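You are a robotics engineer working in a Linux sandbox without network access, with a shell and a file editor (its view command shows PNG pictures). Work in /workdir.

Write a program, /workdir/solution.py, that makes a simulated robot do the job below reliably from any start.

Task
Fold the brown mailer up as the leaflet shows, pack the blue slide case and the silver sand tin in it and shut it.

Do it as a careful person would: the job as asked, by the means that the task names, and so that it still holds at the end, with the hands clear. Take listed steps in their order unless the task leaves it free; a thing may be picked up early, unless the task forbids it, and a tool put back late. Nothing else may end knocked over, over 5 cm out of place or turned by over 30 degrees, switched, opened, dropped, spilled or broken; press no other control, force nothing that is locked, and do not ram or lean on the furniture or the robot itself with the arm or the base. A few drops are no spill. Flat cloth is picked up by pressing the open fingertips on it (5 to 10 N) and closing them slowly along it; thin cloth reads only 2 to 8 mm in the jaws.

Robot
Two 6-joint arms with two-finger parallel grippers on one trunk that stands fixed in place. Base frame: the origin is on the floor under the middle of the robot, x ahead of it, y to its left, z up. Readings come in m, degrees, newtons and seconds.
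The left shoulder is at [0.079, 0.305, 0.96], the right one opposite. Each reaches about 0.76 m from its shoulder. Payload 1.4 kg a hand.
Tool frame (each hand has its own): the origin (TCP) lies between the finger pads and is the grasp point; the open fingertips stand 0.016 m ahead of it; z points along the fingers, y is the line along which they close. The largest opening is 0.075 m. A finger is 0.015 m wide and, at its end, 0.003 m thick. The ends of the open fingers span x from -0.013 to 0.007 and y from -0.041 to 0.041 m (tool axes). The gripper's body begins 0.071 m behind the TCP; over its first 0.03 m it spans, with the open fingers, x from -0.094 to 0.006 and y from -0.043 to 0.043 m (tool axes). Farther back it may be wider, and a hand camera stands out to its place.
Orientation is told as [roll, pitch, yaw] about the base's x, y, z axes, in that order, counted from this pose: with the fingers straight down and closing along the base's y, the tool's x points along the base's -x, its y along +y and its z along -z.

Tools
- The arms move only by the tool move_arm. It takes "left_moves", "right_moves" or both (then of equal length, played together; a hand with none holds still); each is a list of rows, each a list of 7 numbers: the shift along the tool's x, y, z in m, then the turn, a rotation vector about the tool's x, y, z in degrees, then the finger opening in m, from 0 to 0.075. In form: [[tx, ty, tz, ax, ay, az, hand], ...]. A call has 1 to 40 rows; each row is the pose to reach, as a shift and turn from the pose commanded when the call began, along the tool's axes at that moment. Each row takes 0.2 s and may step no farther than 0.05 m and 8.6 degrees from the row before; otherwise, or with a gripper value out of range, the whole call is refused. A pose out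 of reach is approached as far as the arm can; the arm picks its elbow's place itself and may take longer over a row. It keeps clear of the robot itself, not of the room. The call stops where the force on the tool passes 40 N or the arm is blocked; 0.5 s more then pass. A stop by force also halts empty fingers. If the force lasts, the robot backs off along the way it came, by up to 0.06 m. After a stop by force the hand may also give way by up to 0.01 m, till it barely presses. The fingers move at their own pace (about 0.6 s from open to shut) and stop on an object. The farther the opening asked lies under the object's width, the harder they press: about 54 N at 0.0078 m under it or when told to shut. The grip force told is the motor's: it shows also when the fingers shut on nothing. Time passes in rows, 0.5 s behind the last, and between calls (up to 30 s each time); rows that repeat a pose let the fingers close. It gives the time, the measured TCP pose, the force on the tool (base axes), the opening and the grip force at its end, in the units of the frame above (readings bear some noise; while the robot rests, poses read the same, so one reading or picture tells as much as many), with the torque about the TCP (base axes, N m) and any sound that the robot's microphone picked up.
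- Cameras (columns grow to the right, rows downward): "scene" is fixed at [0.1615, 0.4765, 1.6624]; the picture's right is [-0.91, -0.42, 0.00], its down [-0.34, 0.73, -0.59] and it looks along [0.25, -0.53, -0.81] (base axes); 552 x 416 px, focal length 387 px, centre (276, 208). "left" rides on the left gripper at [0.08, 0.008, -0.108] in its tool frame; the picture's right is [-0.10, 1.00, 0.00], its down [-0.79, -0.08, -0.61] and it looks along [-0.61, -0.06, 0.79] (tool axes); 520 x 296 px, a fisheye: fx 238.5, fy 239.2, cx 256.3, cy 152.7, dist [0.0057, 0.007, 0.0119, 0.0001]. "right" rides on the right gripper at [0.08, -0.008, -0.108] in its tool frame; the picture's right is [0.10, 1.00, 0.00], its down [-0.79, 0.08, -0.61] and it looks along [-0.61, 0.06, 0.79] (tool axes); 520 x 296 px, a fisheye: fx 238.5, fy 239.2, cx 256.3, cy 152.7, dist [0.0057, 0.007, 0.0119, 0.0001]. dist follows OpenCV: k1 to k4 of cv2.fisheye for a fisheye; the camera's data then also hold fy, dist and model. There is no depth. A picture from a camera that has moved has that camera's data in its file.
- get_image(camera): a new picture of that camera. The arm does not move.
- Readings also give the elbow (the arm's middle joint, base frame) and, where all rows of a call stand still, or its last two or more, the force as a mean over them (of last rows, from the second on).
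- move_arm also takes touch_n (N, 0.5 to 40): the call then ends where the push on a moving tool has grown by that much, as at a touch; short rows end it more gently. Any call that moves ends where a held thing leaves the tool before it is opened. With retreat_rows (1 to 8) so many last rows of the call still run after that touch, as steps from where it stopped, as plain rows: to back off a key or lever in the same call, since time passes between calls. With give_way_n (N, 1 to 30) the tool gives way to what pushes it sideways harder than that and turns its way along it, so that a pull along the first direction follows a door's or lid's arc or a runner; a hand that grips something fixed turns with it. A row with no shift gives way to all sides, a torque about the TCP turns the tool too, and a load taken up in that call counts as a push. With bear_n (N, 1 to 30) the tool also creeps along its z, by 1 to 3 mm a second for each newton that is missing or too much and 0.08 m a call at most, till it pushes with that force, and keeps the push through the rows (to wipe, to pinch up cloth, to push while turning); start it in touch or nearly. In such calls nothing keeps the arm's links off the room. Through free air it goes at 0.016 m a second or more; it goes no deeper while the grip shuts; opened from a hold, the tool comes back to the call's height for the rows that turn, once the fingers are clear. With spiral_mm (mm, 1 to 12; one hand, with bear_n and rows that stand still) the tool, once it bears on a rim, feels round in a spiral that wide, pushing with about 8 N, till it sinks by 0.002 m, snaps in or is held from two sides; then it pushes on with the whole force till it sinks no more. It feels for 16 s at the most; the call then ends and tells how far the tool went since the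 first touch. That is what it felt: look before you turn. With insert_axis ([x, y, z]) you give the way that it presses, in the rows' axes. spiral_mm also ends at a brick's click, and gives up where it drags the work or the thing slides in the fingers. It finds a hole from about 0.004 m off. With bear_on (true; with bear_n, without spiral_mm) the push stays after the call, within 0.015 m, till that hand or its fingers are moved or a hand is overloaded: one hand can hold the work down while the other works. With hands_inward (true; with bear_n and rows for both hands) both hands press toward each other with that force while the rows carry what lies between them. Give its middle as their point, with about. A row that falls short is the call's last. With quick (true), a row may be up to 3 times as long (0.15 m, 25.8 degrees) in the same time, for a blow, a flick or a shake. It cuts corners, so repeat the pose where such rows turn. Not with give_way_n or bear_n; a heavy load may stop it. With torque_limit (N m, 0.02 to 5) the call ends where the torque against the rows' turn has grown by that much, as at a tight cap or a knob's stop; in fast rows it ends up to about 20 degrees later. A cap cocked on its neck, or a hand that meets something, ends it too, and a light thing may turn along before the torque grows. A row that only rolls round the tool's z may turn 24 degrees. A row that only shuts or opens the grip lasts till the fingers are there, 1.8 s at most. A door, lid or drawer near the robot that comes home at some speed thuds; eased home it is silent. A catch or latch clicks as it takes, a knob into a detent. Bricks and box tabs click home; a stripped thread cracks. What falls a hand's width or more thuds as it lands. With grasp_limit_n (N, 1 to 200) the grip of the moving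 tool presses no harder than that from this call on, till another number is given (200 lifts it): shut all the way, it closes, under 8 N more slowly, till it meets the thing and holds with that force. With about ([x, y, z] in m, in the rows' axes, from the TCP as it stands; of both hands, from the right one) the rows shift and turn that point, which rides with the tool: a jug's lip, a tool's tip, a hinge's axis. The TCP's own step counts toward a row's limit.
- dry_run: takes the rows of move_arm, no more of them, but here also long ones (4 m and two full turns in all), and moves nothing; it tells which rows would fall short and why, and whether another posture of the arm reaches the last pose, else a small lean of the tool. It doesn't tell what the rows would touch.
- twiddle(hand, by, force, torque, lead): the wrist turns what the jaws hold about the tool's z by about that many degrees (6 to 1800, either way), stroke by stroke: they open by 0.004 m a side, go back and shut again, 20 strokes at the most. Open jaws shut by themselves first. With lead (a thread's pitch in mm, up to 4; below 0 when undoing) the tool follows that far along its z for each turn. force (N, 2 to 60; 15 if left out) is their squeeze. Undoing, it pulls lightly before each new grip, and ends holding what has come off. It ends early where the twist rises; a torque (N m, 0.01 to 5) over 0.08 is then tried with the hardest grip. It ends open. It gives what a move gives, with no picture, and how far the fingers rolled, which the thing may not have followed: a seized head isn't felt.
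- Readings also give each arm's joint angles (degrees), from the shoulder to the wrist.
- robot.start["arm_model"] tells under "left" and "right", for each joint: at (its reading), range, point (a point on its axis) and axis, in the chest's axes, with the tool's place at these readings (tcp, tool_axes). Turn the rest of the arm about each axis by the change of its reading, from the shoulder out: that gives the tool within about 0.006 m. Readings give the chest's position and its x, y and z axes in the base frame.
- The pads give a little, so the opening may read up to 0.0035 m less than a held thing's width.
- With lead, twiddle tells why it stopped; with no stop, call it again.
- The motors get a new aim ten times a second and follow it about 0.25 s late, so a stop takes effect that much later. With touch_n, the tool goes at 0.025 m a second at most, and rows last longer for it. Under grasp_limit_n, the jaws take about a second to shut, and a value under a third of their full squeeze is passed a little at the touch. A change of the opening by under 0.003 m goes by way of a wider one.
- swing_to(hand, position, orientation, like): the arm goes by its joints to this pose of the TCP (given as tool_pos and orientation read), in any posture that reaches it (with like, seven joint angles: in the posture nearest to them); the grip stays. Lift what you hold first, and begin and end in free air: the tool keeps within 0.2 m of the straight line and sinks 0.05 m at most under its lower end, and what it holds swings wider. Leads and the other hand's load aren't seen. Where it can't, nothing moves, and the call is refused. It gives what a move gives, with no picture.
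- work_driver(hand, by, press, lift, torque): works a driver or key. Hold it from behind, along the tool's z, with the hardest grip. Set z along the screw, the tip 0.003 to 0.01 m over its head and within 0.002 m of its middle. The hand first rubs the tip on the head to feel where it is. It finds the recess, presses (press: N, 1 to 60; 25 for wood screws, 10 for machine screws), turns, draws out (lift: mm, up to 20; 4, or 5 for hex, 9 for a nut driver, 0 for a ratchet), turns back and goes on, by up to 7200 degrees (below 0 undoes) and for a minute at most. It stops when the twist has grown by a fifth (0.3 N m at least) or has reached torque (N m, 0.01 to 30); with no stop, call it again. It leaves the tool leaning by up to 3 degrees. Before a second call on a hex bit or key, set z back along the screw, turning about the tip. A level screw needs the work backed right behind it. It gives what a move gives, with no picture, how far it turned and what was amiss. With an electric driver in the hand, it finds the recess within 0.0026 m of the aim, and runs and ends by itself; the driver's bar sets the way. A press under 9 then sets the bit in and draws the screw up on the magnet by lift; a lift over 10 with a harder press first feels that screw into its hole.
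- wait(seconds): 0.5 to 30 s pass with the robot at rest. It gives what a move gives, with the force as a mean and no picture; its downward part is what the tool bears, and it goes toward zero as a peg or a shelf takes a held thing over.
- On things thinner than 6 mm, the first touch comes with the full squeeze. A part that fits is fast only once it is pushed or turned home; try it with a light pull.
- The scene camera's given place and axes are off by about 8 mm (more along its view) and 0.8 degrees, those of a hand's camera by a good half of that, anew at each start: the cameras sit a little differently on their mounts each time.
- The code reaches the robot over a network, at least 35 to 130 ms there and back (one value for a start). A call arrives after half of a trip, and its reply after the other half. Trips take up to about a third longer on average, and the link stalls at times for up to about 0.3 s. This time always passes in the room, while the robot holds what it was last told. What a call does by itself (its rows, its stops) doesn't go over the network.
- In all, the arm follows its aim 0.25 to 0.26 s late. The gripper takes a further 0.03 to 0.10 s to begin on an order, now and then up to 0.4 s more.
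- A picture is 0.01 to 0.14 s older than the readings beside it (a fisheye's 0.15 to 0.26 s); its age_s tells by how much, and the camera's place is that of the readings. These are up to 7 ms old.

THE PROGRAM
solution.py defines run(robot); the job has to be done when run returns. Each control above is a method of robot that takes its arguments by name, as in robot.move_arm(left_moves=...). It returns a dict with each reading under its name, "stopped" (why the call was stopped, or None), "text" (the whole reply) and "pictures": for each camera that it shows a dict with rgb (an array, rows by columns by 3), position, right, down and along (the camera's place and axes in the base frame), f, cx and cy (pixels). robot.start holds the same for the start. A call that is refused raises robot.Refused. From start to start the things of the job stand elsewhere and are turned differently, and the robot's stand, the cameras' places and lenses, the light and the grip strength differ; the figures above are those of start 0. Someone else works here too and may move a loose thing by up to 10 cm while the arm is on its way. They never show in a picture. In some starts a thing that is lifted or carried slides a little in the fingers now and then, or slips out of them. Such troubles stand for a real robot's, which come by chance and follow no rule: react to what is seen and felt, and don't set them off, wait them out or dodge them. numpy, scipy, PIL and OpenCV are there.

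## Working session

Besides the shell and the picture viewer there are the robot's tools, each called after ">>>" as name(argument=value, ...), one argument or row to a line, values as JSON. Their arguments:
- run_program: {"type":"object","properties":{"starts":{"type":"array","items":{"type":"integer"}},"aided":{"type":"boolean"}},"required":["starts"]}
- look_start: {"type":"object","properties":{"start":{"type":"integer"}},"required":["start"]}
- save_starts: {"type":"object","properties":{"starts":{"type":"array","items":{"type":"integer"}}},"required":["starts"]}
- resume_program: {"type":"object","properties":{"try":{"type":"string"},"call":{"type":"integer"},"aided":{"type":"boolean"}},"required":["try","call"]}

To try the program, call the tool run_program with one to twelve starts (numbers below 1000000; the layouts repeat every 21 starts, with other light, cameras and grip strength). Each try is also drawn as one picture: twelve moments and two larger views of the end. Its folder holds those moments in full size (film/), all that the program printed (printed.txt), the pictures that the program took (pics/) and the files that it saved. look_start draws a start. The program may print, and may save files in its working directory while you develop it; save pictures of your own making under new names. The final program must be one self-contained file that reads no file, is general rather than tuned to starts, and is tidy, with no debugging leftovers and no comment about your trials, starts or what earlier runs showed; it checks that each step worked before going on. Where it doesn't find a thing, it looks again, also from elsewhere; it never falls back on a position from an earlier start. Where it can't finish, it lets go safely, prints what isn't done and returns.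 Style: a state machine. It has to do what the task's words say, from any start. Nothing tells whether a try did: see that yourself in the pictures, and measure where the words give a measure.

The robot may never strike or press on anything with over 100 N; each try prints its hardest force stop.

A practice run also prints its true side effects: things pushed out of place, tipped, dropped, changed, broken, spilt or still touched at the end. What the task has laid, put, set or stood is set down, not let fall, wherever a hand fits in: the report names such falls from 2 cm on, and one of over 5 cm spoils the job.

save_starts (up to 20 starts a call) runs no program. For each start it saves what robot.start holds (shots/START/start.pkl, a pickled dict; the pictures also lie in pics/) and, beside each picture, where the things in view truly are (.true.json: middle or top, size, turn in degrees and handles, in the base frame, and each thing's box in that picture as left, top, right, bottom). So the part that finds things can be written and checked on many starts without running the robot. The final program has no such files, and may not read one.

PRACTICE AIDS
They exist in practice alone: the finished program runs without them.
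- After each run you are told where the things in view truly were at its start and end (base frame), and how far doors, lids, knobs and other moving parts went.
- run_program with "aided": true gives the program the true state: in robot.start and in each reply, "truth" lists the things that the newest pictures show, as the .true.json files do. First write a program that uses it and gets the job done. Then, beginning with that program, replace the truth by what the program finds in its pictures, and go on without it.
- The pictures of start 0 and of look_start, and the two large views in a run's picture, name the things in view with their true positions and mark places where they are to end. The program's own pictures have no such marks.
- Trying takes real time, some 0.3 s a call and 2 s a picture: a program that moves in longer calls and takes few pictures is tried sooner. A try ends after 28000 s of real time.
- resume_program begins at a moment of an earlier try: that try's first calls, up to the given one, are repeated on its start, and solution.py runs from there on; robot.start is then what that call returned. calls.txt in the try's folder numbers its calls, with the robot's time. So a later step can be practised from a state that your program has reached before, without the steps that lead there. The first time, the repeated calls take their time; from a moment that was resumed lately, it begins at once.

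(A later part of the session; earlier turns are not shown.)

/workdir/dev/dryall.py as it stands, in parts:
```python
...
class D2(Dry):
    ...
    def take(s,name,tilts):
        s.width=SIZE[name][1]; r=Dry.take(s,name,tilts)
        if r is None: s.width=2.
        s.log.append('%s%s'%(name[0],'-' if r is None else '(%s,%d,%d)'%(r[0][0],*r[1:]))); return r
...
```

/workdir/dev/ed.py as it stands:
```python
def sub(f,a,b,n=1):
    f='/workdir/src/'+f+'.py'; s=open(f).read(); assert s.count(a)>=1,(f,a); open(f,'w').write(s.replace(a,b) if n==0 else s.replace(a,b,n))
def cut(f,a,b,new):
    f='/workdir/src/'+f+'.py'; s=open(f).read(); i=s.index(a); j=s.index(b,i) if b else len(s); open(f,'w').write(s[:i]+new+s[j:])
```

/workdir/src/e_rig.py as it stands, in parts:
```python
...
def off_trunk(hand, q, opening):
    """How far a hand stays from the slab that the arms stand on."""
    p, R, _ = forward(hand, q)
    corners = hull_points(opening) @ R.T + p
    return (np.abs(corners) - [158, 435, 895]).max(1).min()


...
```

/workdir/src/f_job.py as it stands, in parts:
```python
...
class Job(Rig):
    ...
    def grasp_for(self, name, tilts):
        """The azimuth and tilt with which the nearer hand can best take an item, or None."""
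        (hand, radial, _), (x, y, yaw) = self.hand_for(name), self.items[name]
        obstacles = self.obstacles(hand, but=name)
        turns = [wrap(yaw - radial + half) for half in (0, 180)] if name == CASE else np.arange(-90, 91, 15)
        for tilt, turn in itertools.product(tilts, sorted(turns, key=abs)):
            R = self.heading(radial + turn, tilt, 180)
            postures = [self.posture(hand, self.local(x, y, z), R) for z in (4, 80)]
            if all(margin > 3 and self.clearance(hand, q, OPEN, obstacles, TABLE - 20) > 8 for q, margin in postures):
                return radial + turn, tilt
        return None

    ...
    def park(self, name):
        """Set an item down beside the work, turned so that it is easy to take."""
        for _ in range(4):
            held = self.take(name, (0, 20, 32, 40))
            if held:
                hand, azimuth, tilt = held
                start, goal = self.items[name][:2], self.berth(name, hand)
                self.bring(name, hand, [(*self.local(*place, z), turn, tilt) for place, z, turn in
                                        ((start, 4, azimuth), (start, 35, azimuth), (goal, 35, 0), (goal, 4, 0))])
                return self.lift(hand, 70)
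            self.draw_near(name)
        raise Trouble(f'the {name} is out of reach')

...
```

```bash
cd /workdir; cat > /tmp/e.py <<'EOF'
exec(open('/workdir/dev/ed.py').read())
sub('f_job', "        for tilt, turn in itertools.product(tilts, sorted(turns, key=abs)):", "        for room, tilt, turn in itertools.product((8, 1), tilts, sorted(turns, key=abs)):")
sub('f_job', "TABLE - 20) > 8 for q, margin in postures)", "TABLE - 20) > room for q, margin in postures)")
sub('f_job', "self.take(name, (0, 20, 32, 40))", "self.take(name, (0, 20, 32, 40, -12))")
sub('e_rig', "[158, 435, 895]", "[164, 440, 895]")
sub('f_job', "return 'x'", "return 'x'") if 0 else None
EOF
python3 /tmp/e.py; (python3 dev/dryall.py '[2,3,5,1,17]' '[1,2]' > /tmp/a.txt 2>&1 &  python3 dev/dryall.py '[6,9,11,12,19]' '[1,2]' > /tmp/b.txt 2>&1; wait); cut -c1-330 /tmp/a.txt /tmp/b.txt; ./mk work
```

```text
2 102 [ 404.   50. -180.] b(l,-87,0) {(-112,-82),(106,174)} {(-35,-88),(35,250)} s(r,-12,32) b(l,0,32) | build_side:-1 arms 41
2 202 [ 404.   50. -180.] b(l,-87,0) {(-112,-82),(106,174)} {(-112,-82),(35,250)} s(r,-12,32) b(l,0,32) |
3 103 [ 384.   50. -180.] b(l,-104,0) s(r,48,-12) {(-112,-82),(35,250)} s(r,-22,32) b(l,0,32) | build_side:-1 arms 41
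3 203 [ 384.   50. -180.] b(l,-104,0) s(r,3,0) {(-112,-82),(35,250)} s(r,-22,32) b(l,0,32) |
5 105 [440. -50.   0.] b(l,-35,20) {(-35,250),(35,-88)} s(r,-14,32) b(l,0,32) |
5 205 [440. -50.   0.] b(l,-35,20) {(-35,250),(35,-88)} s(r,-59,32) b(l,0,32) | build_side:-1 arms 37
1 101 [368.  50. 180.] s(r,78,20) {(35,-88),(-106,174)} s(r,-16,32) b(l,76,32) | build_side:-1 arms 41
1 201 [368.  50. 180.] s(r,78,20) {(35,-88),(-106,174)} s(r,-16,32) b(l,76,32) | build_side:-1 arms 42
17 117 [312. -50.   0.] b(l,-23,20) {(-106,174),(190,0)} {(-35,250),(112,-82)} s(r,-76,32) b(l,0,32) | build_side:-1 arms 41
17 217 [312. -50.   0.] b(l,-23,20) {(-112,82),(190,0)} {(-35,250),(112,-82)} s(r,-61,32) b(l,0,32) | build_side:-1 arms 41
6 106 [440.  50. 180.] {(112,-82),(-35,250)} s(r,-10,32) b(l,46,32) | build_side:-1 arms 40
6 206 [440.  50. 180.] {(112,-82),(-35,250)} s(r,-10,32) b(l,46,32) | build_side:-1 arms 40
9 109 [344. -50.   0.] {(106,174),(-112,-82)} {(35,250),(-112,-82)} s(r,-1,32) b(l,-61,32) |
9 209 [344. -50.   0.] {(106,174),(-112,-82)} {(106,174),(-35,-88)} s(r,-1,32) b(l,-61,32) | build_side:-1 arms 38
11 111 [440. -50.   0.] b(l,63,0) {(106,174),(-35,-88)} s(r,-9,32) b(l,0,32) |
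11 211 [440. -50.   0.] b(l,63,0) {(106,174),(-35,-88)} s(r,-9,32) b(l,0,32) | build_side:-1 arms 38
12 112 [404.  50. 180.] s(r,10,0) {(112,-82),(-35,250)} s(r,-16,32) b(l,80,32) | build_side:-1 arms 43
12 212 [404.  50. 180.] s(r,10,0) {(35,-88),(-106,174)} s(r,-16,32) b(l,80,32) | build_side:-1 arms 38
19 119 [352. -50.   0.] s(r,6,0) {(-106,174),(112,-82)} {(-35,250),(112,-82)} s(r,-16,32) b(l,-66,32) | build_side:-1 arms 40
19 219 [352. -50.   0.] s(r,6,0) {(-106,174),(112,-82)} {(-35,250),(112,-82)} s(r,-16,32) b(l,-66,32) | build_side:-1 arms 43
```

>>> run_program(
  starts=[2,3,4,5,6,8,10,11,13,14,15,17],
  aided=true,
)

```text
start 2: the program ran to its end; ended at 929 s after 405 calls; force stops 0; side effects: none; picture: runs/061_start2/film.png
truly, at the start (base frame, m): brown mailer middle [0.392, -0.035, 0.741], turned -120.0 degrees; blue slide case middle [0.324, 0.267, 0.749], turned 93.0 degrees; brown mailer inside top [0.396, -0.037, 0.743], turned -120.0 degrees; silver sand tin middle [0.563, -0.414, 0.749], turned -33.0 degrees; brown mailer front wall middle [0.319, 0.008, 0.741], turned to 0.0 degrees (shut 90.0, open 0.0); brown mailer left front ear middle [0.374, 0.102, 0.741], turned to -0.0 degrees (shut 90.0, open 0.0); brown mailer right front ear middle [0.265, -0.087, 0.741], turned to -0.0 degrees (shut 90.0, open 0.0); brown mailer left outer wall middle [0.453, 0.069, 0.741], turned to -0.0 degrees (shut 90.0, open 0.0); brown mailer left wall top middle [0.47, 0.099, 0.741], turned to 0.0 degrees (shut 90.0, open 0.0); brown mailer left inner wall middle [0.487, 0.129, 0.741], turned to 0.0 degrees (shut 90.0, open 0.0); brown mailer right outer wall middle [0.332, -0.138, 0.741], turned to -0.0 degrees (shut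 90.0, open 0.0); brown mailer right wall top middle [0.315, -0.169, 0.741], turned to 0.0 degrees (shut 90.0, open 0.0); brown mailer back wall middle [0.466, -0.078, 0.741], turned to -0.0 degrees (shut 90.0, open 0.0); brown mailer left back ear middle [0.52, 0.017, 0.741], turned to 0.0 degrees (shut 90.0, open 0.0); brown mailer right inner wall middle [0.298, -0.198, 0.741], turned to 0.0 degrees (shut 90.0, open 0.0); brown mailer right back ear middle [0.411, -0.171, 0.741], turned to 0.0 degrees (shut 90.0, open 0.0)
truly, at the end (base frame, m): brown mailer middle [0.439, -0.034, 0.741], turned -82.0 degrees; blue slide case middle [0.435, -0.002, 0.752], turned -172.0 degrees; brown mailer inside top [0.443, -0.034, 0.743], turned -82.0 degrees; silver sand tin middle [0.444, -0.061, 0.752], turned -15.0 degrees; brown mailer right wall top middle [0.451, -0.119, 0.805], turned to 85.1 degrees (shut 90.0, open 0.0); brown mailer right outer wall middle [0.451, -0.122, 0.773], turned to 89.6 degrees (shut 90.0, open 0.0); brown mailer right inner wall middle [0.45, -0.115, 0.774], turned to 94.3 degrees (shut 90.0, open 0.0); brown mailer right lid wing middle [0.495, -0.103, 0.86], turned to 94.0 degrees (shut 90.0, open 0.0); brown mailer front wall middle [0.385, -0.042, 0.773], turned to 89.8 degrees (shut 90.0, open 0.0); brown mailer left wall top middle [0.427, 0.05, 0.805], turned to 84.2 degrees (shut 90.0, open 0.0); brown mailer left lid wing middle [0.474, 0.047, 0.86], turned to 92.2 degrees (shut 90.0, open 0.0); brown mailer left outer wall middle [0.427, 0.054, 0.773], turned to 89.6 degrees (shut 90.0, open 0.0); brown mailer left inner wall middle [0.428, 0.046, 0.774], turned to 95.1 degrees (shut 90.0, open 0.0); brown mailer left back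 ear middle [0.46, 0.055, 0.774], turned to 89.4 degrees (shut 90.0, open 0.0); brown mailer tuck flap middle [0.515, -0.024, 0.935], turned to 15.0 degrees (shut 90.0, open 0.0); brown mailer lid middle [0.507, -0.025, 0.856], turned to -5.8 degrees (shut 90.0, open 0.0)
truly, parts that move: brown mailer front wall turns from 90 (shut) to 0 (open) degrees: 0 at the start, 0 to 149 on the way, 89.8 at the end; brown mailer left front ear turns from 90 (shut) to 0 (open) degrees: -0 at the start, -29.9 to 155.1 on the way, 90 at the end; brown mailer right front ear turns from 90 (shut) to 0 (open) degrees: -0 at the start, -29.9 to 158.8 on the way, 89.5 at the end; brown mailer left outer wall turns from 90 (shut) to 0 (open) degrees: -0 at the start, -2.6 to 90.4 on the way, 89.6 at the end; brown mailer left wall top turns from 90 (shut) to 0 (open) degrees: 0 at the start, -0.1 to 89.2 on the way, 84.2 at the end; brown mailer left inner wall turns from 90 (shut) to 0 (open) degrees: 0 at the start, 0 to 112 on the way, 95.1 at the end; brown mailer right outer wall turns from 90 (shut) to 0 (open) degrees: -0 at the start, -0 to 90.4 on the way, 89.6 at the end; brown mailer right wall top turns from 90 (shut) to 0 (open) degrees: 0 at the start, 0 to 99.1 on the way, 85.1 at the end
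END 405 False {('lay_out',): 3, ('close',): 3, ('recover',): 2}

start 3: the program ran to its end; ended at 803 s after 359 calls; force stops 0; side effects: none; picture: runs/061_start3/film.png
truly, at the start (base frame, m): brown mailer middle [0.31, -0.11, 0.741], turned -145.0 degrees; blue slide case middle [0.287, 0.149, 0.749], turned 76.0 degrees; brown mailer inside top [0.312, -0.114, 0.743], turned -145.0 degrees; silver sand tin middle [0.27, -0.341, 0.749], turned -35.0 degrees; brown mailer front wall middle [0.261, -0.041, 0.741], turned to 0.0 degrees (shut 90.0, open 0.0); brown mailer left front ear middle [0.351, 0.021, 0.741], turned to -0.0 degrees (shut 90.0, open 0.0); brown mailer right front ear middle [0.173, -0.104, 0.741], turned to -0.0 degrees (shut 90.0, open 0.0); brown mailer left outer wall middle [0.408, -0.041, 0.741], turned to -0.0 degrees (shut 90.0, open 0.0); brown mailer left wall top middle [0.437, -0.021, 0.741], turned to 0.0 degrees (shut 90.0, open 0.0); brown mailer right outer wall middle [0.212, -0.179, 0.741], turned to -0.0 degrees (shut 90.0, open 0.0); brown mailer right back ear middle [0.269, -0.242, 0.741], turned to 0.0 degrees (shut 90.0, open 0.0); brown mailer left inner wall middle [0.465, -0.002, 0.741], turned to 0.0 degrees (shut 90.0, open 0.0); brown mailer right lid wing middle [0.325, -0.307, 0.741], turned to 0.0 degrees (shut 90.0, open 0.0); brown mailer back wall middle [0.359, -0.18, 0.741], turned to -0.0 degrees (shut 90.0, open 0.0); brown mailer left back ear middle [0.447, -0.117, 0.741], turned to 0.0 degrees (shut 90.0, open 0.0); brown mailer right wall top middle [0.183, -0.199, 0.741], turned to 0.0 degrees (shut 90.0, open 0.0)
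truly, at the end (base frame, m): brown mailer right wall top middle [0.395, -0.087, 0.805], turned to 88.3 degrees (shut 90.0, open 0.0); brown mailer right outer wall middle [0.395, -0.09, 0.773], turned to 89.6 degrees (shut 90.0, open 0.0); brown mailer left wall top middle [0.399, 0.084, 0.805], turned to 87.0 degrees (shut 90.0, open 0.0); brown mailer right inner wall middle [0.395, -0.083, 0.774], turned to 91.1 degrees (shut 90.0, open 0.0); brown mailer left outer wall middle [0.399, 0.087, 0.773], turned to 89.6 degrees (shut 90.0, open 0.0); brown mailer left inner wall middle [0.399, 0.08, 0.774], turned to 92.3 degrees (shut 90.0, open 0.0); brown mailer lid middle [0.397, -0.001, 0.802], turned to 91.4 degrees (shut 90.0, open 0.0); brown mailer front wall middle [0.343, 0.0, 0.773], turned to 89.2 degrees (shut 90.0, open 0.0); brown mailer tuck flap middle [0.346, 0.0, 0.772], turned to 88.2 degrees (shut 90.0, open 0.0)
truly, parts that move: brown mailer front wall turns from 90 (shut) to 0 (open) degrees: 0 at the start, 0 to 152.7 on the way, 89.2 at the end; brown mailer left front ear turns from 90 (shut) to 0 (open) degrees: -0 at the start, -45.6 to 158.2 on the way, 89.5 at the end; brown mailer right front ear turns from 90 (shut) to 0 (open) degrees: -0 at the start, -45.6 to 156.7 on the way, 89.5 at the end; brown mailer left outer wall turns from 90 (shut) to 0 (open) degrees: -0 at the start, -2.2 to 90.4 on the way, 89.6 at the end; brown mailer left wall top turns from 90 (shut) to 0 (open) degrees: 0 at the start, -0.1 to 90.3 on the way, 87 at the end; brown mailer right outer wall turns from 90 (shut) to 0 (open) degrees: -0 at the start, -0 to 90.4 on the way, 89.6 at the end; brown mailer right back ear turns from 90 (shut) to 0 (open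) degrees: 0 at the start, -3.7 to 153.6 on the way, 89.5 at the end; brown mailer left inner wall turns from 90 (shut) to 0 (open) degrees: 0 at the start, 0 to 112 on the way, 92.3 at the end
END 359 True {('press_lid',): 2}

start 4: the program ran to its end; ended at 790 s after 292 calls; force stops 0; side effects: none; picture: runs/061_start4/film.png
truly, at the start (base frame, m): brown mailer middle [0.443, -0.036, 0.741], turned -56.0 degrees; blue slide case middle [0.455, 0.247, 0.749], turned -36.0 degrees; brown mailer inside top [0.446, -0.034, 0.743], turned -56.0 degrees; silver sand tin middle [0.408, -0.438, 0.749], turned 136.0 degrees; brown mailer right front ear middle [0.435, -0.174, 0.741], turned to -0.0 degrees (shut 90.0, open 0.0); brown mailer front wall middle [0.373, -0.084, 0.741], turned to 0.0 degrees (shut 90.0, open 0.0); brown mailer right outer wall middle [0.511, -0.135, 0.741], turned to -0.0 degrees (shut 90.0, open 0.0); brown mailer right wall top middle [0.53, -0.164, 0.741], turned to 0.0 degrees (shut 90.0, open 0.0); brown mailer left front ear middle [0.312, 0.006, 0.741], turned to -0.0 degrees (shut 90.0, open 0.0); brown mailer right inner wall middle [0.55, -0.192, 0.741], turned to 0.0 degrees (shut 90.0, open 0.0); brown mailer right back ear middle [0.574, -0.079, 0.741], turned to 0.0 degrees (shut 90.0, open 0.0); brown mailer left outer wall middle [0.375, 0.063, 0.741], turned to -0.0 degrees (shut 90.0, open 0.0); brown mailer back wall middle [0.514, 0.012, 0.741], turned to -0.0 degrees (shut 90.0, open 0.0); brown mailer left wall top middle [0.356, 0.092, 0.741], turned to 0.0 degrees (shut 90.0, open 0.0); brown mailer left back ear middle [0.451, 0.101, 0.741], turned to 0.0 degrees (shut 90.0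, open 0.0); brown mailer left inner wall middle [0.336, 0.12, 0.741], turned to 0.0 degrees (shut 90.0, open 0.0)
truly, at the end (base frame, m): brown mailer middle [0.385, -0.102, 0.793], turned -73.0 degrees; blue slide case middle [0.402, 0.395, 0.749], turned -1.0 degrees; brown mailer inside top [0.388, -0.102, 0.79], turned -73.0 degrees; silver sand tin middle [0.408, -0.438, 0.749], turned 136.0 degrees; brown mailer right inner wall middle [0.434, -0.285, 0.792], turned to 1.3 degrees (shut 90.0, open 0.0); brown mailer right wall top middle [0.425, -0.252, 0.793], turned to 1.2 degrees (shut 90.0, open 0.0); brown mailer right outer wall middle [0.418, -0.218, 0.793], turned to -5.2 degrees (shut 90.0, open 0.0); brown mailer right front ear middle [0.429, -0.179, 0.837], turned to 85.9 degrees (shut 90.0, open 0.0); brown mailer right back ear middle [0.457, -0.172, 0.767], turned to 84.0 degrees (shut 90.0, open 0.0); brown mailer front wall middle [0.394, -0.099, 0.858], turned to 83.8 degrees (shut 90.0, open 0.0); brown mailer left inner wall middle [0.332, 0.079, 0.792], turned to -0.6 degrees (shut 90.0, open 0.0); brown mailer right lid wing middle [0.543, -0.16, 0.743], turned to -0.5 degrees (shut 90.0, open 0.0); brown mailer back wall middle [0.433, -0.088, 0.742], turned to 70.0 degrees (shut 90.0, open 0.0); brown mailer left wall top middle [0.342, 0.046, 0.793], turned to -0.5 degrees (shut 90.0, open 0.0); brown mailer left front ear middle [0.359, 0.002, 0.863], turned to -18.8 degrees (shut 90.0, open 0.0); brown mailer left outer wall middle [0.351, 0.013, 0.793], turned to 1.4 degrees (shut 90.0, open 0.0)
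truly, parts that move: brown mailer right front ear turns from 90 (shut) to 0 (open) degrees: -0 at the start, -45.4 to 157.5 on the way, 85.9 at the end; brown mailer front wall turns from 90 (shut) to 0 (open) degrees: 0 at the start, 0 to 152.7 on the way, 83.8 at the end; brown mailer right outer wall turns from 90 (shut) to 0 (open) degrees: -0 at the start, -25.8 to 0.4 on the way, -5.2 at the end; brown mailer right wall top turns from 90 (shut) to 0 (open) degrees: 0 at the start, -5.3 to 1.3 on the way, 1.2 at the end; brown mailer left front ear turns from 90 (shut) to 0 (open) degrees: -0 at the start, -45.4 to 0.2 on the way, -18.8 at the end; brown mailer right inner wall turns from 90 (shut) to 0 (open) degrees: 0 at the start, -4.5 to 2.4 on the way, 1.3 at the end; brown mailer right back ear turns from 90 (shut) to 0 (open) degrees: 0 at the start, -4.7 to 155.1 on the way, 84 at the end; brown mailer left outer wall turns from 90 (shut) to 0 (open) degrees: -0 at the start, -8.9 to 1.4 on the way, 1.4 at the end
END 292 False {('lay_out',): 2, ('recover',): 12}

start 5: the program ran to its end; ended at 444 s after 169 calls; force stops 0; side effects: none; picture: runs/061_start5/film.png
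truly, at the start (base frame, m): brown mailer middle [0.413, -0.179, 0.741], turned -22.0 degrees; blue slide case middle [0.596, 0.204, 0.749], turned -36.0 degrees; brown mailer inside top [0.415, -0.175, 0.743], turned -22.0 degrees; silver sand tin middle [0.311, -0.363, 0.749], turned -120.0 degrees; brown mailer left front ear middle [0.281, -0.216, 0.741], turned to -0.0 degrees (shut 90.0, open 0.0); brown mailer front wall middle [0.382, -0.258, 0.741], turned to 0.0 degrees (shut 90.0, open 0.0); brown mailer left outer wall middle [0.302, -0.134, 0.741], turned to -0.0 degrees (shut 90.0, open 0.0); brown mailer left wall top middle [0.27, -0.121, 0.741], turned to -0.0 degrees (shut 90.0, open 0.0); brown mailer left inner wall middle [0.238, -0.109, 0.741], turned to -0.0 degrees (shut 90.0, open 0.0); brown mailer right front ear middle [0.483, -0.297, 0.741], turned to -0.0 degrees (shut 90.0, open 0.0); brown mailer left back ear middle [0.344, -0.06, 0.741], turned to 0.0 degrees (shut 90.0, open 0.0); brown mailer back wall middle [0.445, -0.099, 0.741], turned to -0.0 degrees (shut 90.0, open 0.0); brown mailer right outer wall middle [0.525, -0.223, 0.741], turned to -0.0 degrees (shut 90.0, open 0.0); brown mailer right wall top middle [0.557, -0.236, 0.741], turned to 0.0 degrees (shut 90.0, open 0.0); brown mailer right back ear middle [0.546, -0.141, 0.741], turned to 0.0 degrees (shut 90.0, open 0.0); brown mailer left lid wing middle [0.383, 0.016, 0.741], turned to 0.0 degrees (shut 90.0, open 0.0)
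truly, at the end (base frame, m): brown mailer middle [0.413, -0.179, 0.741], turned -22.0 degrees; blue slide case middle [0.397, 0.401, 0.749], turned 0.0 degrees; brown mailer inside top [0.415, -0.175, 0.743], turned -22.0 degrees; silver sand tin middle [0.311, -0.363, 0.749], turned -120.0 degrees; brown mailer front wall middle [0.382, -0.258, 0.741], turned to 0.0 degrees (shut 90.0, open 0.0); brown mailer left front ear middle [0.281, -0.216, 0.741], turned to -0.0 degrees (shut 90.0, open 0.0); brown mailer right front ear middle [0.483, -0.297, 0.741], turned to -0.0 degrees (shut 90.0, open 0.0); brown mailer left outer wall middle [0.302, -0.134, 0.741], turned to -0.0 degrees (shut 90.0, open 0.0); brown mailer right outer wall middle [0.525, -0.223, 0.741], turned to -0.0 degrees (shut 90.0, open 0.0); brown mailer left wall top middle [0.27, -0.121, 0.741], turned to -0.0 degrees (shut 90.0, open 0.0); brown mailer right wall top middle [0.557, -0.236, 0.741], turned to 0.0 degrees (shut 90.0, open 0.0); brown mailer left inner wall middle [0.238, -0.109, 0.741], turned to -0.0 degrees (shut 90.0, open 0.0); brown mailer right inner wall middle [0.589, -0.249, 0.741], turned to 0.0 degrees (shut 90.0, open 0.0); brown mailer back wall middle [0.445, -0.099, 0.741], turned to -0.0 degrees (shut 90.0, open 0.0); brown mailer left back ear middle [0.344, -0.06, 0.741], turned to 0.0 degrees (shut 90.0, open 0.0); brown mailer right back ear middle [0.546, -0.141, 0.741], turned to 0.0 degrees (shut 90.0, open 0.0)
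truly, parts that move: brown mailer left front ear turns from 90 (shut) to 0 (open) degrees: -0 at the start, -0 to -0 on the way, -0 at the end; brown mailer front wall turns from 90 (shut) to 0 (open) degrees: 0 at the start, 0 to 0 on the way, 0 at the end; brown mailer left outer wall turns from 90 (shut) to 0 (open) degrees: -0 at the start, -0 to -0 on the way, -0 at the end; brown mailer left wall top turns from 90 (shut) to 0 (open) degrees: -0 at the start, -0 to -0 on the way, -0 at the end; brown mailer left inner wall turns from 90 (shut) to 0 (open) degrees: -0 at the start, -0 to -0 on the way, -0 at the end; brown mailer right front ear turns from 90 (shut) to 0 (open) degrees: -0 at the start, -0 to -0 on the way, -0 at the end; brown mailer left back ear turns from 90 (shut) to 0 (open) degrees: 0 at the start, 0 to 0 on the way, 0 at the end; brown mailer back wall turns from 90 (shut) to 0 (open) degrees: -0 at the start, -0 to -0 on the way, -0 at the end
END 169 False {('lay_out',): 10, ('recover',): 10}

start 6: the program ran to its end; ended at 727 s after 316 calls; force stops 0; side effects: none; picture: runs/061_start6/film.png
truly, at the start (base frame, m): brown mailer middle [0.461, 0.053, 0.741], turned 172.0 degrees; blue slide case middle [0.496, 0.336, 0.749], turned 46.0 degrees; brown mailer inside top [0.46, 0.049, 0.743], turned 172.0 degrees; silver sand tin middle [0.424, -0.367, 0.749], turned -23.0 degrees; brown mailer right lid wing middle [0.337, -0.1, 0.741], turned to 0.0 degrees (shut 90.0, open 0.0); brown mailer right back ear middle [0.341, -0.014, 0.741], turned to 0.0 degrees (shut 90.0, open 0.0); brown mailer lid middle [0.436, -0.114, 0.741], turned to -0.0 degrees (shut 90.0, open 0.0); brown mailer tuck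 flap middle [0.424, -0.194, 0.741], turned to -0.0 degrees (shut 90.0, open 0.0); brown mailer back wall middle [0.448, -0.032, 0.741], turned to -0.0 degrees (shut 90.0, open 0.0); brown mailer right outer wall middle [0.342, 0.071, 0.741], turned to -0.0 degrees (shut 90.0, open 0.0); brown mailer right wall top middle [0.308, 0.076, 0.741], turned to 0.0 degrees (shut 90.0, open 0.0); brown mailer right inner wall middle [0.274, 0.081, 0.741], turned to 0.0 degrees (shut 90.0, open 0.0); brown mailer left lid wing middle [0.535, -0.129, 0.741], turned to 0.0 degrees (shut 90.0, open 0.0); brown mailer left back ear middle [0.556, -0.046, 0.741], turned to 0.0 degrees (shut 90.0, open 0.0); brown mailer right front ear middle [0.366, 0.152, 0.741], turned to -0.0 degrees (shut 90.0, open 0.0); brown mailer front wall middle [0.473, 0.137, 0.741], turned to 0.0 degrees (shut 90.0, open 0.0)
truly, at the end (base frame, m): brown mailer right wall top middle [0.405, -0.092, 0.805], turned to 86.8 degrees (shut 90.0, open 0.0); brown mailer right outer wall middle [0.405, -0.096, 0.773], turned to 89.6 degrees (shut 90.0, open 0.0); brown mailer right inner wall middle [0.405, -0.089, 0.774], turned to 92.5 degrees (shut 90.0, open 0.0); brown mailer left wall top middle [0.409, 0.078, 0.805], turned to 84.4 degrees (shut 90.0, open 0.0); brown mailer left outer wall middle [0.409, 0.081, 0.773], turned to 89.6 degrees (shut 90.0, open 0.0); brown mailer left inner wall middle [0.409, 0.074, 0.774], turned to 94.9 degrees (shut 90.0, open 0.0); brown mailer lid middle [0.41, -0.007, 0.802], turned to 93.4 degrees (shut 90.0, open 0.0); brown mailer front wall middle [0.353, -0.006, 0.773], turned to 90.5 degrees (shut 90.0, open 0.0); brown mailer tuck flap middle [0.357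, -0.006, 0.772], turned to 86.0 degrees (shut 90.0, open 0.0)
truly, parts that move: brown mailer right lid wing turns from 90 (shut) to 0 (open) degrees: 0 at the start, 0 to 169.5 on the way, 92.6 at the end; brown mailer right back ear turns from 90 (shut) to 0 (open) degrees: 0 at the start, -4.3 to 155.7 on the way, 89.5 at the end; brown mailer lid turns from 90 (shut) to 0 (open) degrees: -0 at the start, -10 to 93.5 on the way, 93.4 at the end; brown mailer tuck flap turns from 90 (shut) to 0 (open) degrees: -0 at the start, -0 to 130.2 on the way, 86 at the end; brown mailer back wall turns from 90 (shut) to 0 (open) degrees: -0 at the start, -0.1 to 137.7 on the way, 89.1 at the end; brown mailer right outer wall turns from 90 (shut) to 0 (open) degrees: -0 at the start, -0 to 90.4 on the way, 89.6 at the end; brown mailer right wall top turns from 90 (shut) to 0 (open) degrees: 0 at the start, 0 to 98.3 on the way, 86.8 at the end; brown mailer right inner wall turns from 90 (shut) to 0 (open) degrees: 0 at the start, 0 to 110.6 on the way, 92.5 at the end
END 316 True {}

start 8: the program ran to its end; ended at 530 s after 214 calls; force stops 0; side effects: none; picture: runs/061_start8/film.png
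truly, at the start (base frame, m): brown mailer middle [0.459, 0.057, 0.741], turned -83.0 degrees; blue slide case middle [0.689, 0.284, 0.749], turned 109.0 degrees; brown mailer inside top [0.463, 0.058, 0.743], turned -83.0 degrees; silver sand tin middle [0.735, -0.081, 0.749], turned 153.0 degrees; brown mailer right inner wall middle [0.48, -0.131, 0.741], turned to 0.0 degrees (shut 90.0, open 0.0); brown mailer left inner wall middle [0.437, 0.245, 0.741], turned to 0.0 degrees (shut 90.0, open 0.0); brown mailer right front ear middle [0.388, -0.06, 0.741], turned to -0.0 degrees (shut 90.0, open 0.0); brown mailer right wall top middle [0.477, -0.097, 0.741], turned to 0.0 degrees (shut 90.0, open 0.0); brown mailer left wall top middle [0.441, 0.211, 0.741], turned to 0.0 degrees (shut 90.0, open 0.0)
truly, at the end (base frame, m): brown mailer middle [0.459, 0.057, 0.741], turned -83.0 degrees; blue slide case middle [0.439, 0.398, 0.749], turned 0.0 degrees; brown mailer inside top [0.463, 0.058, 0.743], turned -83.0 degrees; silver sand tin middle [0.758, -0.073, 0.749], turned 158.0 degrees; brown mailer left inner wall middle [0.437, 0.245, 0.741], turned to 0.0 degrees (shut 90.0, open 0.0); brown mailer left wall top middle [0.441, 0.211, 0.741], turned to 0.0 degrees (shut 90.0, open 0.0); brown mailer left front ear middle [0.363, 0.156, 0.741], turned to -0.0 degrees (shut 90.0, open 0.0); brown mailer left outer wall middle [0.445, 0.176, 0.741], turned to -0.0 degrees (shut 90.0, open 0.0); brown mailer right inner wall middle [0.48, -0.131, 0.741], turned to 0.0 degrees (shut 90.0, open 0.0); brown mailer left back ear middle [0.53, 0.175, 0.741], turned to 0.0 degrees (shut 90.0, open 0.0); brown mailer right wall top middle [0.477, -0.097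, 0.741], turned to 0.0 degrees (shut 90.0, open 0.0); brown mailer right front ear middle [0.388, -0.06, 0.741], turned to -0.0 degrees (shut 90.0, open 0.0); brown mailer front wall middle [0.374, 0.048, 0.741], turned to 0.0 degrees (shut 90.0, open 0.0); brown mailer right outer wall middle [0.473, -0.062, 0.741], turned to -0.0 degrees (shut 90.0, open 0.0); brown mailer left lid wing middle [0.616, 0.176, 0.741], turned to 0.0 degrees (shut 90.0, open 0.0)
truly, parts that move: brown mailer right inner wall turns from 90 (shut) to 0 (open) degrees: 0 at the start, 0 to 0 on the way, 0 at the end; brown mailer left inner wall turns from 90 (shut) to 0 (open) degrees: 0 at the start, 0 to 0 on the way, 0 at the end; brown mailer right front ear turns from 90 (shut) to 0 (open) degrees: -0 at the start, -0 to -0 on the way, -0 at the end; brown mailer right wall top turns from 90 (shut) to 0 (open) degrees: 0 at the start, 0 to 0 on the way, 0 at the end; brown mailer left wall top turns from 90 (shut) to 0 (open) degrees: 0 at the start, 0 to 0 on the way, 0 at the end; brown mailer left front ear turns from 90 (shut) to 0 (open) degrees: -0 at the start, -0 to -0 on the way, -0 at the end; brown mailer left outer wall turns from 90 (shut) to 0 (open) degrees: -0 at the start, -0 to -0 on the way, -0 at the end; brown mailer left back ear turns from 90 (shut) to 0 (open) degrees: 0 at the start, 0 to 0 on the way, 0 at the end
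END 214 False {('lay_out',): 10, ('recover',): 10}

start 10: the program ran to its end; ended at 760 s after 343 calls; force stops 0; side effects: none; picture: runs/061_start10/film.png
truly, at the start (base frame, m): brown mailer middle [0.354, -0.154, 0.741], turned -75.0 degrees; blue slide case middle [0.545, 0.114, 0.749], turned -104.0 degrees; brown mailer inside top [0.358, -0.153, 0.743], turned -75.0 degrees; silver sand tin middle [0.569, -0.321, 0.749], turned -105.0 degrees; brown mailer right front ear middle [0.302, -0.281, 0.741], turned to -0.0 degrees (shut 90.0, open 0.0); brown mailer front wall middle [0.272, -0.177, 0.741], turned to 0.0 degrees (shut 90.0, open 0.0); brown mailer right outer wall middle [0.386, -0.27, 0.741], turned to -0.0 degrees (shut 90.0, open 0.0); brown mailer right wall top middle [0.395, -0.303, 0.741], turned to 0.0 degrees (shut 90.0, open 0.0); brown mailer right inner wall middle [0.404, -0.336, 0.741], turned to 0.0 degrees (shut 90.0, open 0.0); brown mailer right back ear middle [0.464, -0.236, 0.741], turned to 0.0 degrees (shut 90.0, open 0.0); brown mailer left front ear middle [0.244, -0.071, 0.741], turned to -0.0 degrees (shut 90.0, open 0.0); brown mailer back wall middle [0.437, -0.131, 0.741], turned to -0.0 degrees (shut 90.0, open 0.0); brown mailer left outer wall middle [0.322, -0.038, 0.741], turned to -0.0 degrees (shut 90.0, open 0.0); brown mailer left wall top middle [0.313, -0.005, 0.741], turned to 0.0 degrees (shut 90.0, open 0.0); brown mailer right lid wing middle [0.544, -0.205, 0.741], turned to 0.0 degrees (shut 90.0, open 0.0); brown mailer left back ear middle [0.406, -0.027, 0.741], turned to 0.0 degrees (shut 90.0, open 0.0)
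truly, at the end (base frame, m): brown mailer right wall top middle [0.396, -0.096, 0.804], turned to 91.2 degrees (shut 90.0, open 0.0); brown mailer right outer wall middle [0.396, -0.1, 0.773], turned to 89.6 degrees (shut 90.0, open 0.0); brown mailer left wall top middle [0.398, 0.074, 0.805], turned to 87.3 degrees (shut 90.0, open 0.0); brown mailer right inner wall middle [0.396, -0.092, 0.773], turned to 88.1 degrees (shut 90.0, open 0.0); brown mailer left outer wall middle [0.398, 0.077, 0.773], turned to 89.6 degrees (shut 90.0, open 0.0); brown mailer left inner wall middle [0.397, 0.07, 0.774], turned to 92.0 degrees (shut 90.0, open 0.0); brown mailer lid middle [0.397, -0.011, 0.802], turned to 91.2 degrees (shut 90.0, open 0.0); brown mailer front wall middle [0.343, -0.011, 0.773], turned to 89.3 degrees (shut 90.0, open 0.0); brown mailer tuck flap middle [0.346, -0.011, 0.772], turned to 88.4 degrees (shut 90.0, open 0.0)
truly, parts that move: brown mailer right front ear turns from 90 (shut) to 0 (open) degrees: -0 at the start, -46.4 to 159.7 on the way, 89.5 at the end; brown mailer front wall turns from 90 (shut) to 0 (open) degrees: 0 at the start, 0 to 153 on the way, 89.3 at the end; brown mailer right outer wall turns from 90 (shut) to 0 (open) degrees: -0 at the start, -0 to 90.4 on the way, 89.6 at the end; brown mailer right wall top turns from 90 (shut) to 0 (open) degrees: 0 at the start, -0.3 to 99 on the way, 91.2 at the end; brown mailer right inner wall turns from 90 (shut) to 0 (open) degrees: 0 at the start, 0 to 107 on the way, 88.1 at the end; brown mailer right back ear turns from 90 (shut) to 0 (open) degrees: 0 at the start, -3.8 to 155 on the way, 89.5 at the end; brown mailer left front ear turns from 90 (shut) to 0 (open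) degrees: -0 at the start, -46.4 to 158 on the way, 89.5 at the end; brown mailer back wall turns from 90 (shut) to 0 (open) degrees: -0 at the start, -0.1 to 137.3 on the way, 91.1 at the end
END 343 True {('lay_out',): 2}

start 11: the program ran to its end; ended at 872 s after 333 calls; force stops 1, the hardest at 40 N; side effects: none; picture: runs/061_start11/film.png
truly, at the start (base frame, m): brown mailer middle [0.429, -0.02, 0.741], turned 38.0 degrees; blue slide case middle [0.523, 0.198, 0.749], turned 64.0 degrees; brown mailer inside top [0.426, -0.017, 0.743], turned 38.0 degrees; silver sand tin middle [0.467, -0.368, 0.749], turned -49.0 degrees; brown mailer tuck flap middle [0.276, 0.177, 0.741], turned to -0.0 degrees (shut 90.0, open 0.0); brown mailer right lid wing middle [0.404, 0.175, 0.741], turned to 0.0 degrees (shut 90.0, open 0.0); brown mailer left inner wall middle [0.28, -0.136, 0.741], turned to -0.0 degrees (shut 90.0, open 0.0); brown mailer left front ear middle [0.395, -0.153, 0.741], turned to -0.0 degrees (shut 90.0, open 0.0); brown mailer lid middle [0.325, 0.114, 0.741], turned to -0.0 degrees (shut 90.0, open 0.0); brown mailer left wall top middle [0.307, -0.115, 0.741], turned to -0.0 degrees (shut 90.0, open 0.0); brown mailer left outer wall middle [0.334, -0.094, 0.741], turned to -0.0 degrees (shut 90.0, open 0.0)
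truly, at the end (base frame, m): brown mailer middle [0.415, 0.031, 0.741], turned -92.0 degrees; blue slide case middle [0.405, 0.407, 0.749], turned 0.0 degrees; brown mailer inside top [0.419, 0.03, 0.743], turned -92.0 degrees; silver sand tin middle [0.467, -0.368, 0.749], turned -49.0 degrees; brown mailer left inner wall middle [0.419, 0.152, 0.819], turned to 70.4 degrees (shut 90.0, open 0.0); brown mailer left wall top middle [0.42, 0.165, 0.79], turned to 2.2 degrees (shut 90.0, open 0.0); brown mailer left lid wing middle [0.47, 0.129, 0.857], turned to -1.1 degrees (shut 90.0, open 0.0); brown mailer left outer wall middle [0.419, 0.141, 0.764], turned to 46.2 degrees (shut 90.0, open 0.0); brown mailer left front ear middle [0.387, 0.118, 0.772], turned to 85.5 degrees (shut 90.0, open 0.0); brown mailer left back ear middle [0.448, 0.116, 0.771], turned to 87.1 degrees (shut 90.0, open 0.0); brown mailer right lid wing middle [0.463, -0.071, 0.857], turned to 0.1 degrees (shut 90.0, open 0.0); brown mailer right wall top middle [0.412, -0.055, 0.804], turned to 90.5 degrees (shut 90.0, open 0.0); brown mailer right outer wall middle [0.412, -0.058, 0.773], turned to 89.6 degrees (shut 90.0, open 0.0); brown mailer right inner wall middle [0.413, -0.051, 0.773], turned to 88.8 degrees (shut 90.0, open 0.0); brown mailer tuck flap middle [0.456, 0.029, 0.936], turned to 15.9 degrees (shut 90.0, open 0.0); brown mailer front wall middle [0.361, 0.032, 0.773], turned to 89.1 degrees (shut 90.0, open 0.0)
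truly, parts that move: brown mailer tuck flap turns from 90 (shut) to 0 (open) degrees: -0 at the start, -0 to 38.6 on the way, 15.9 at the end; brown mailer right lid wing turns from 90 (shut) to 0 (open) degrees: 0 at the start, -0.2 to 0.1 on the way, 0.1 at the end; brown mailer left inner wall turns from 90 (shut) to 0 (open) degrees: -0 at the start, -0 to 126 on the way, 70.4 at the end; brown mailer left front ear turns from 90 (shut) to 0 (open) degrees: -0 at the start, -32.7 to 157.3 on the way, 85.5 at the end; brown mailer lid turns from 90 (shut) to 0 (open) degrees: -0 at the start, -2.1 to 10 on the way, 0.5 at the end; brown mailer left wall top turns from 90 (shut) to 0 (open) degrees: -0 at the start, -11.1 to 40.4 on the way, 2.2 at the end; brown mailer left outer wall turns from 90 (shut) to 0 (open) degrees: -0 at the start, -2 to 87.8 on the way, 46.2 at the end; brown mailer front wall turns from 90 (shut) to 0 (open) degrees: 0 at the start, 0 to 149.4 on the way, 89.1 at the end
END 333 False {('lay_out',): 2, ('build_side', -1): 5, ('recover',): 6}

start 13: the program ran to its end; ended at 727 s after 329 calls; force stops 0; side effects: none; picture: runs/061_start13/film.png
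truly, at the start (base frame, m): brown mailer middle [0.376, -0.113, 0.741], turned -78.0 degrees; blue slide case middle [0.445, 0.155, 0.749], turned -163.0 degrees; brown mailer inside top [0.38, -0.112, 0.743], turned -78.0 degrees; silver sand tin middle [0.474, -0.366, 0.749], turned 21.0 degrees; brown mailer right inner wall middle [0.416, -0.298, 0.741], turned to 0.0 degrees (shut 90.0, open 0.0); brown mailer left inner wall middle [0.335, 0.071, 0.741], turned to 0.0 degrees (shut 90.0, open 0.0); brown mailer right front ear middle [0.317, -0.237, 0.741], turned to -0.0 degrees (shut 90.0, open 0.0); brown mailer right wall top middle [0.409, -0.265, 0.741], turned to 0.0 degrees (shut 90.0, open 0.0); brown mailer right outer wall middle [0.401, -0.23, 0.741], turned to -0.0 degrees (shut 90.0, open 0.0); brown mailer left wall top middle [0.343, 0.038, 0.741], turned to 0.0 degrees (shut 90.0, open 0.0)
truly, at the end (base frame, m): brown mailer right wall top middle [0.402, -0.093, 0.805], turned to 88.5 degrees (shut 90.0, open 0.0); brown mailer right outer wall middle [0.402, -0.096, 0.773], turned to 89.6 degrees (shut 90.0, open 0.0); brown mailer right inner wall middle [0.402, -0.089, 0.774], turned to 90.8 degrees (shut 90.0, open 0.0); brown mailer left wall top middle [0.404, 0.077, 0.805], turned to 82.3 degrees (shut 90.0, open 0.0); brown mailer left outer wall middle [0.405, 0.081, 0.773], turned to 89.6 degrees (shut 90.0, open 0.0); brown mailer left inner wall middle [0.404, 0.074, 0.774], turned to 97.0 degrees (shut 90.0, open 0.0); brown mailer left lid wing middle [0.407, 0.067, 0.779], turned to 94.2 degrees (shut 90.0, open 0.0); brown mailer lid middle [0.405, -0.008, 0.802], turned to 92.9 degrees (shut 90.0, open 0.0); brown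 mailer front wall middle [0.349, -0.007, 0.773], turned to 89.5 degrees (shut 90.0, open 0.0); brown mailer tuck flap middle [0.353, -0.007, 0.772], turned to 86.6 degrees (shut 90.0, open 0.0)
truly, parts that move: brown mailer right inner wall turns from 90 (shut) to 0 (open) degrees: 0 at the start, 0 to 108.7 on the way, 90.8 at the end; brown mailer left inner wall turns from 90 (shut) to 0 (open) degrees: 0 at the start, 0 to 104.1 on the way, 97 at the end; brown mailer right front ear turns from 90 (shut) to 0 (open) degrees: -0 at the start, -40.9 to 157.6 on the way, 89.5 at the end; brown mailer right wall top turns from 90 (shut) to 0 (open) degrees: 0 at the start, -0.3 to 98 on the way, 88.5 at the end; brown mailer right outer wall turns from 90 (shut) to 0 (open) degrees: -0 at the start, -0 to 90.4 on the way, 89.6 at the end; brown mailer left wall top turns from 90 (shut) to 0 (open) degrees: 0 at the start, -0.1 to 90.6 on the way, 82.3 at the end; brown mailer right back ear turns from 90 (shut) to 0 (open) degrees: 0 at the start, -4.3 to 153.1 on the way, 89.5 at the end; brown mailer front wall turns from 90 (shut) to 0 (open) degrees: 0 at the start, 0 to 151.5 on the way, 89.5 at the end
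END 329 True {('lay_out',): 2}

start 14: the program ran to its end; ended at 854 s after 384 calls; force stops 0; side effects: none; picture: runs/061_start14/film.png
truly, at the start (base frame, m): brown mailer middle [0.417, -0.004, 0.741], turned -84.0 degrees; blue slide case middle [0.497, 0.274, 0.749], turned 174.0 degrees; brown mailer inside top [0.421, -0.004, 0.743], turned -84.0 degrees; silver sand tin middle [0.624, -0.222, 0.749], turned -44.0 degrees; brown mailer right inner wall middle [0.437, -0.192, 0.741], turned to 0.0 degrees (shut 90.0, open 0.0); brown mailer left inner wall middle [0.397, 0.184, 0.741], turned to 0.0 degrees (shut 90.0, open 0.0); brown mailer right wall top middle [0.434, -0.158, 0.741], turned to 0.0 degrees (shut 90.0, open 0.0); brown mailer left wall top middle [0.4, 0.15, 0.741], turned to 0.0 degrees (shut 90.0, open 0.0); brown mailer right front ear middle [0.345, -0.122, 0.741], turned to -0.0 degrees (shut 90.0, open 0.0)
truly, at the end (base frame, m): brown mailer right wall top middle [0.4, -0.087, 0.805], turned to 82.2 degrees (shut 90.0, open 0.0); brown mailer left wall top middle [0.405, 0.084, 0.805], turned to 83.3 degrees (shut 90.0, open 0.0); brown mailer right outer wall middle [0.4, -0.09, 0.773], turned to 89.6 degrees (shut 90.0, open 0.0); brown mailer left outer wall middle [0.405, 0.087, 0.773], turned to 89.6 degrees (shut 90.0, open 0.0); brown mailer right inner wall middle [0.401, -0.083, 0.774], turned to 97.1 degrees (shut 90.0, open 0.0); brown mailer left inner wall middle [0.405, 0.08, 0.774], turned to 96.0 degrees (shut 90.0, open 0.0); brown mailer right lid wing middle [0.403, -0.077, 0.779], turned to 93.3 degrees (shut 90.0, open 0.0); brown mailer front wall middle [0.349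, 0.0, 0.773], turned to 90.1 degrees (shut 90.0, open 0.0); brown mailer tuck flap middle [0.352, 0.0, 0.772], turned to 86.9 degrees (shut 90.0, open 0.0); brown mailer lid middle [0.404, -0.002, 0.802], turned to 92.5 degrees (shut 90.0, open 0.0)
truly, parts that move: brown mailer right inner wall turns from 90 (shut) to 0 (open) degrees: 0 at the start, 0 to 110.8 on the way, 97.1 at the end; brown mailer left inner wall turns from 90 (shut) to 0 (open) degrees: 0 at the start, 0 to 110.7 on the way, 96 at the end; brown mailer right wall top turns from 90 (shut) to 0 (open) degrees: 0 at the start, -0.3 to 98.7 on the way, 82.2 at the end; brown mailer left wall top turns from 90 (shut) to 0 (open) degrees: 0 at the start, -0.1 to 88.3 on the way, 83.3 at the end; brown mailer right front ear turns from 90 (shut) to 0 (open) degrees: -0 at the start, -38.4 to 157.7 on the way, 89.5 at the end; brown mailer left outer wall turns from 90 (shut) to 0 (open) degrees: -0 at the start, -1.6 to 90.4 on the way, 89.6 at the end; brown mailer left front ear turns from 90 (shut) to 0 (open) degrees: -0 at the start, -38.4 to 159.2 on the way, 89.5 at the end; brown mailer left back ear turns from 90 (shut) to 0 (open) degrees: 0 at the start, -3.6 to 145.1 on the way, 89.5 at the end
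END 384 True {('lay_out',): 3, ('recover',): 2, ('build_side', 1): 2}

start 15: the program ran to its end; ended at 875 s after 395 calls; force stops 0; side effects: none; picture: runs/061_start15/film.png
truly, at the start (base frame, m): brown mailer middle [0.476, -0.042, 0.741], turned -110.0 degrees; blue slide case middle [0.642, 0.194, 0.749], turned -19.0 degrees; brown mailer inside top [0.48, -0.043, 0.743], turned -110.0 degrees; silver sand tin middle [0.537, -0.364, 0.749], turned -145.0 degrees; brown mailer right inner wall middle [0.411, -0.219, 0.741], turned to 0.0 degrees (shut 90.0, open 0.0); brown mailer right wall top middle [0.423, -0.187, 0.741], turned to 0.0 degrees (shut 90.0, open 0.0)
truly, at the end (base frame, m): brown mailer middle [0.42, 0.002, 0.741], turned -90.0 degrees; blue slide case middle [0.419, 0.033, 0.752], turned 0.0 degrees; brown mailer inside top [0.424, 0.002, 0.743], turned -90.0 degrees; silver sand tin middle [0.426, -0.027, 0.752], turned -138.0 degrees; brown mailer left wall top middle [0.421, 0.087, 0.805], turned to 85.0 degrees (shut 90.0, open 0.0); brown mailer left front ear middle [0.391, 0.087, 0.772], turned to 89.5 degrees (shut 90.0, open 0.0); brown mailer left outer wall middle [0.421, 0.09, 0.773], turned to 89.6 degrees (shut 90.0, open 0.0); brown mailer right wall top middle [0.42, -0.084, 0.805], turned to 87.7 degrees (shut 90.0, open 0.0); brown mailer left lid wing middle [0.466, 0.078, 0.859], turned to 90.3 degrees (shut 90.0, open 0.0); brown mailer left inner wall middle [0.421, 0.083, 0.774], turned to 94.3 degrees (shut 90.0, open 0.0); brown mailer right outer wall middle [0.42, -0.087, 0.773], turned to 89.5 degrees (shut 90.0, open 0.0); brown mailer right lid wing middle [0.465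, -0.074, 0.859], turned to 94.2 degrees (shut 90.0, open 0.0); brown mailer left back ear middle [0.455, 0.087, 0.774], turned to 89.4 degrees (shut 90.0, open 0.0); brown mailer right inner wall middle [0.42, -0.08, 0.774], turned to 91.6 degrees (shut 90.0, open 0.0)
truly, parts that move: brown mailer right inner wall turns from 90 (shut) to 0 (open) degrees: 0 at the start, 0 to 109.1 on the way, 91.6 at the end; brown mailer right wall top turns from 90 (shut) to 0 (open) degrees: 0 at the start, -0.1 to 99.1 on the way, 87.7 at the end; brown mailer left front ear turns from 90 (shut) to 0 (open) degrees: -0 at the start, -35.5 to 158.2 on the way, 89.5 at the end; brown mailer left inner wall turns from 90 (shut) to 0 (open) degrees: 0 at the start, 0 to 112.2 on the way, 94.3 at the end; brown mailer left wall top turns from 90 (shut) to 0 (open) degrees: 0 at the start, -0.4 to 90 on the way, 85 at the end; brown mailer right outer wall turns from 90 (shut) to 0 (open) degrees: -0 at the start, -1.3 to 90.4 on the way, 89.5 at the end; brown mailer right front ear turns from 90 (shut) to 0 (open) degrees: -0 at the start, -35.5 to 156.7 on the way, 89.5 at the end; brown mailer right back ear turns from 90 (shut) to 0 (open) degrees: 0 at the start, -4.5 to 154.5 on the way, 89.4 at the end
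END 395 False {('lay_out',): 5, ('recover',): 5, ('close',): 3}

start 17: the program ran to its end; ended at 487 s after 215 calls; force stops 0; side effects: none; picture: runs/061_start17/film.png
truly, at the start (base frame, m): brown mailer middle [0.326, -0.114, 0.741], turned -89.0 degrees; blue slide case middle [0.473, 0.083, 0.749], turned -24.0 degrees; brown mailer inside top [0.33, -0.114, 0.743], turned -89.0 degrees; silver sand tin middle [0.276, -0.43, 0.749], turned 175.0 degrees; brown mailer right wall top middle [0.33, -0.269, 0.741], turned to 0.0 degrees (shut 90.0, open 0.0); brown mailer right inner wall middle [0.33, -0.303, 0.741], turned to 0.0 degrees (shut 90.0, open 0.0); brown mailer right front ear middle [0.245, -0.224, 0.741], turned to -0.0 degrees (shut 90.0, open 0.0); brown mailer right outer wall middle [0.329, -0.234, 0.741], turned to -0.0 degrees (shut 90.0, open 0.0); brown mailer right back ear middle [0.413, -0.221, 0.741], turned to 0.0 degrees (shut 90.0, open 0.0); brown mailer front wall middle [0.241, -0.116, 0.741], turned to 0.0 degrees (shut 90.0, open 0.0); brown mailer back wall middle [0.412, -0.112, 0.741], turned to -0.0 degrees (shut 90.0, open 0.0); brown mailer right lid wing middle [0.498, -0.21, 0.741], turned to 0.0 degrees (shut 90.0, open 0.0); brown mailer left inner wall middle [0.322, 0.075, 0.741], turned to 0.0 degrees (shut 90.0, open 0.0); brown mailer left front ear middle [0.24, -0.007, 0.741], turned to -0.0 degrees (shut 90.0, open 0.0); brown mailer lid middle [0.496, -0.11, 0.741], turned to -0.0 degrees (shut 90.0, open 0.0); brown mailer left outer wall middle [0.324, 0.006, 0.741], turned to -0.0 degrees (shut 90.0, open 0.0)
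truly, at the end (base frame, m): brown mailer middle [0.326, -0.114, 0.741], turned -89.0 degrees; blue slide case middle [0.474, 0.083, 0.749], turned -24.0 degrees; brown mailer inside top [0.33, -0.114, 0.743], turned -89.0 degrees; silver sand tin middle [0.276, -0.43, 0.749], turned 175.0 degrees; brown mailer right inner wall middle [0.33, -0.303, 0.741], turned to 0.0 degrees (shut 90.0, open 0.0); brown mailer right wall top middle [0.33, -0.269, 0.741], turned to 0.0 degrees (shut 90.0, open 0.0); brown mailer right outer wall middle [0.329, -0.234, 0.741], turned to -0.0 degrees (shut 90.0, open 0.0); brown mailer right front ear middle [0.245, -0.224, 0.741], turned to -0.0 degrees (shut 90.0, open 0.0); brown mailer right back ear middle [0.413, -0.221, 0.741], turned to 0.0 degrees (shut 90.0, open 0.0); brown mailer right lid wing middle [0.498, -0.21, 0.741], turned to 0.0 degrees (shut 90.0, open 0.0); brown mailer front wall middle [0.241, -0.116, 0.741], turned to 0.0 degrees (shut 90.0, open 0.0); brown mailer back wall middle [0.412, -0.112, 0.741], turned to -0.0 degrees (shut 90.0, open 0.0); brown mailer left inner wall middle [0.322, 0.075, 0.741], turned to 0.0 degrees (shut 90.0, open 0.0); brown mailer lid middle [0.496, -0.11, 0.741], turned to -0.0 degrees (shut 90.0, open 0.0); brown mailer left wall top middle [0.323, 0.041, 0.741], turned to 0.0 degrees (shut 90.0, open 0.0)
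truly, parts that move: brown mailer right wall top turns from 90 (shut) to 0 (open) degrees: 0 at the start, 0 to 0 on the way, 0 at the end; brown mailer right inner wall turns from 90 (shut) to 0 (open) degrees: 0 at the start, 0 to 0 on the way, 0 at the end; brown mailer right front ear turns from 90 (shut) to 0 (open) degrees: -0 at the start, -0 to -0 on the way, -0 at the end; brown mailer right outer wall turns from 90 (shut) to 0 (open) degrees: -0 at the start, -0 to -0 on the way, -0 at the end; brown mailer right back ear turns from 90 (shut) to 0 (open) degrees: 0 at the start, 0 to 0 on the way, 0 at the end; brown mailer front wall turns from 90 (shut) to 0 (open) degrees: 0 at the start, 0 to 0 on the way, 0 at the end; brown mailer back wall turns from 90 (shut) to 0 (open) degrees: -0 at the start, -0 to -0 on the way, -0 at the end; brown mailer right lid wing turns from 90 (shut) to 0 (open) degrees: 0 at the start, 0 to 0 on the way, 0 at the end
END 215 False {('lay_out',): 10, ('recover',): 10}
```

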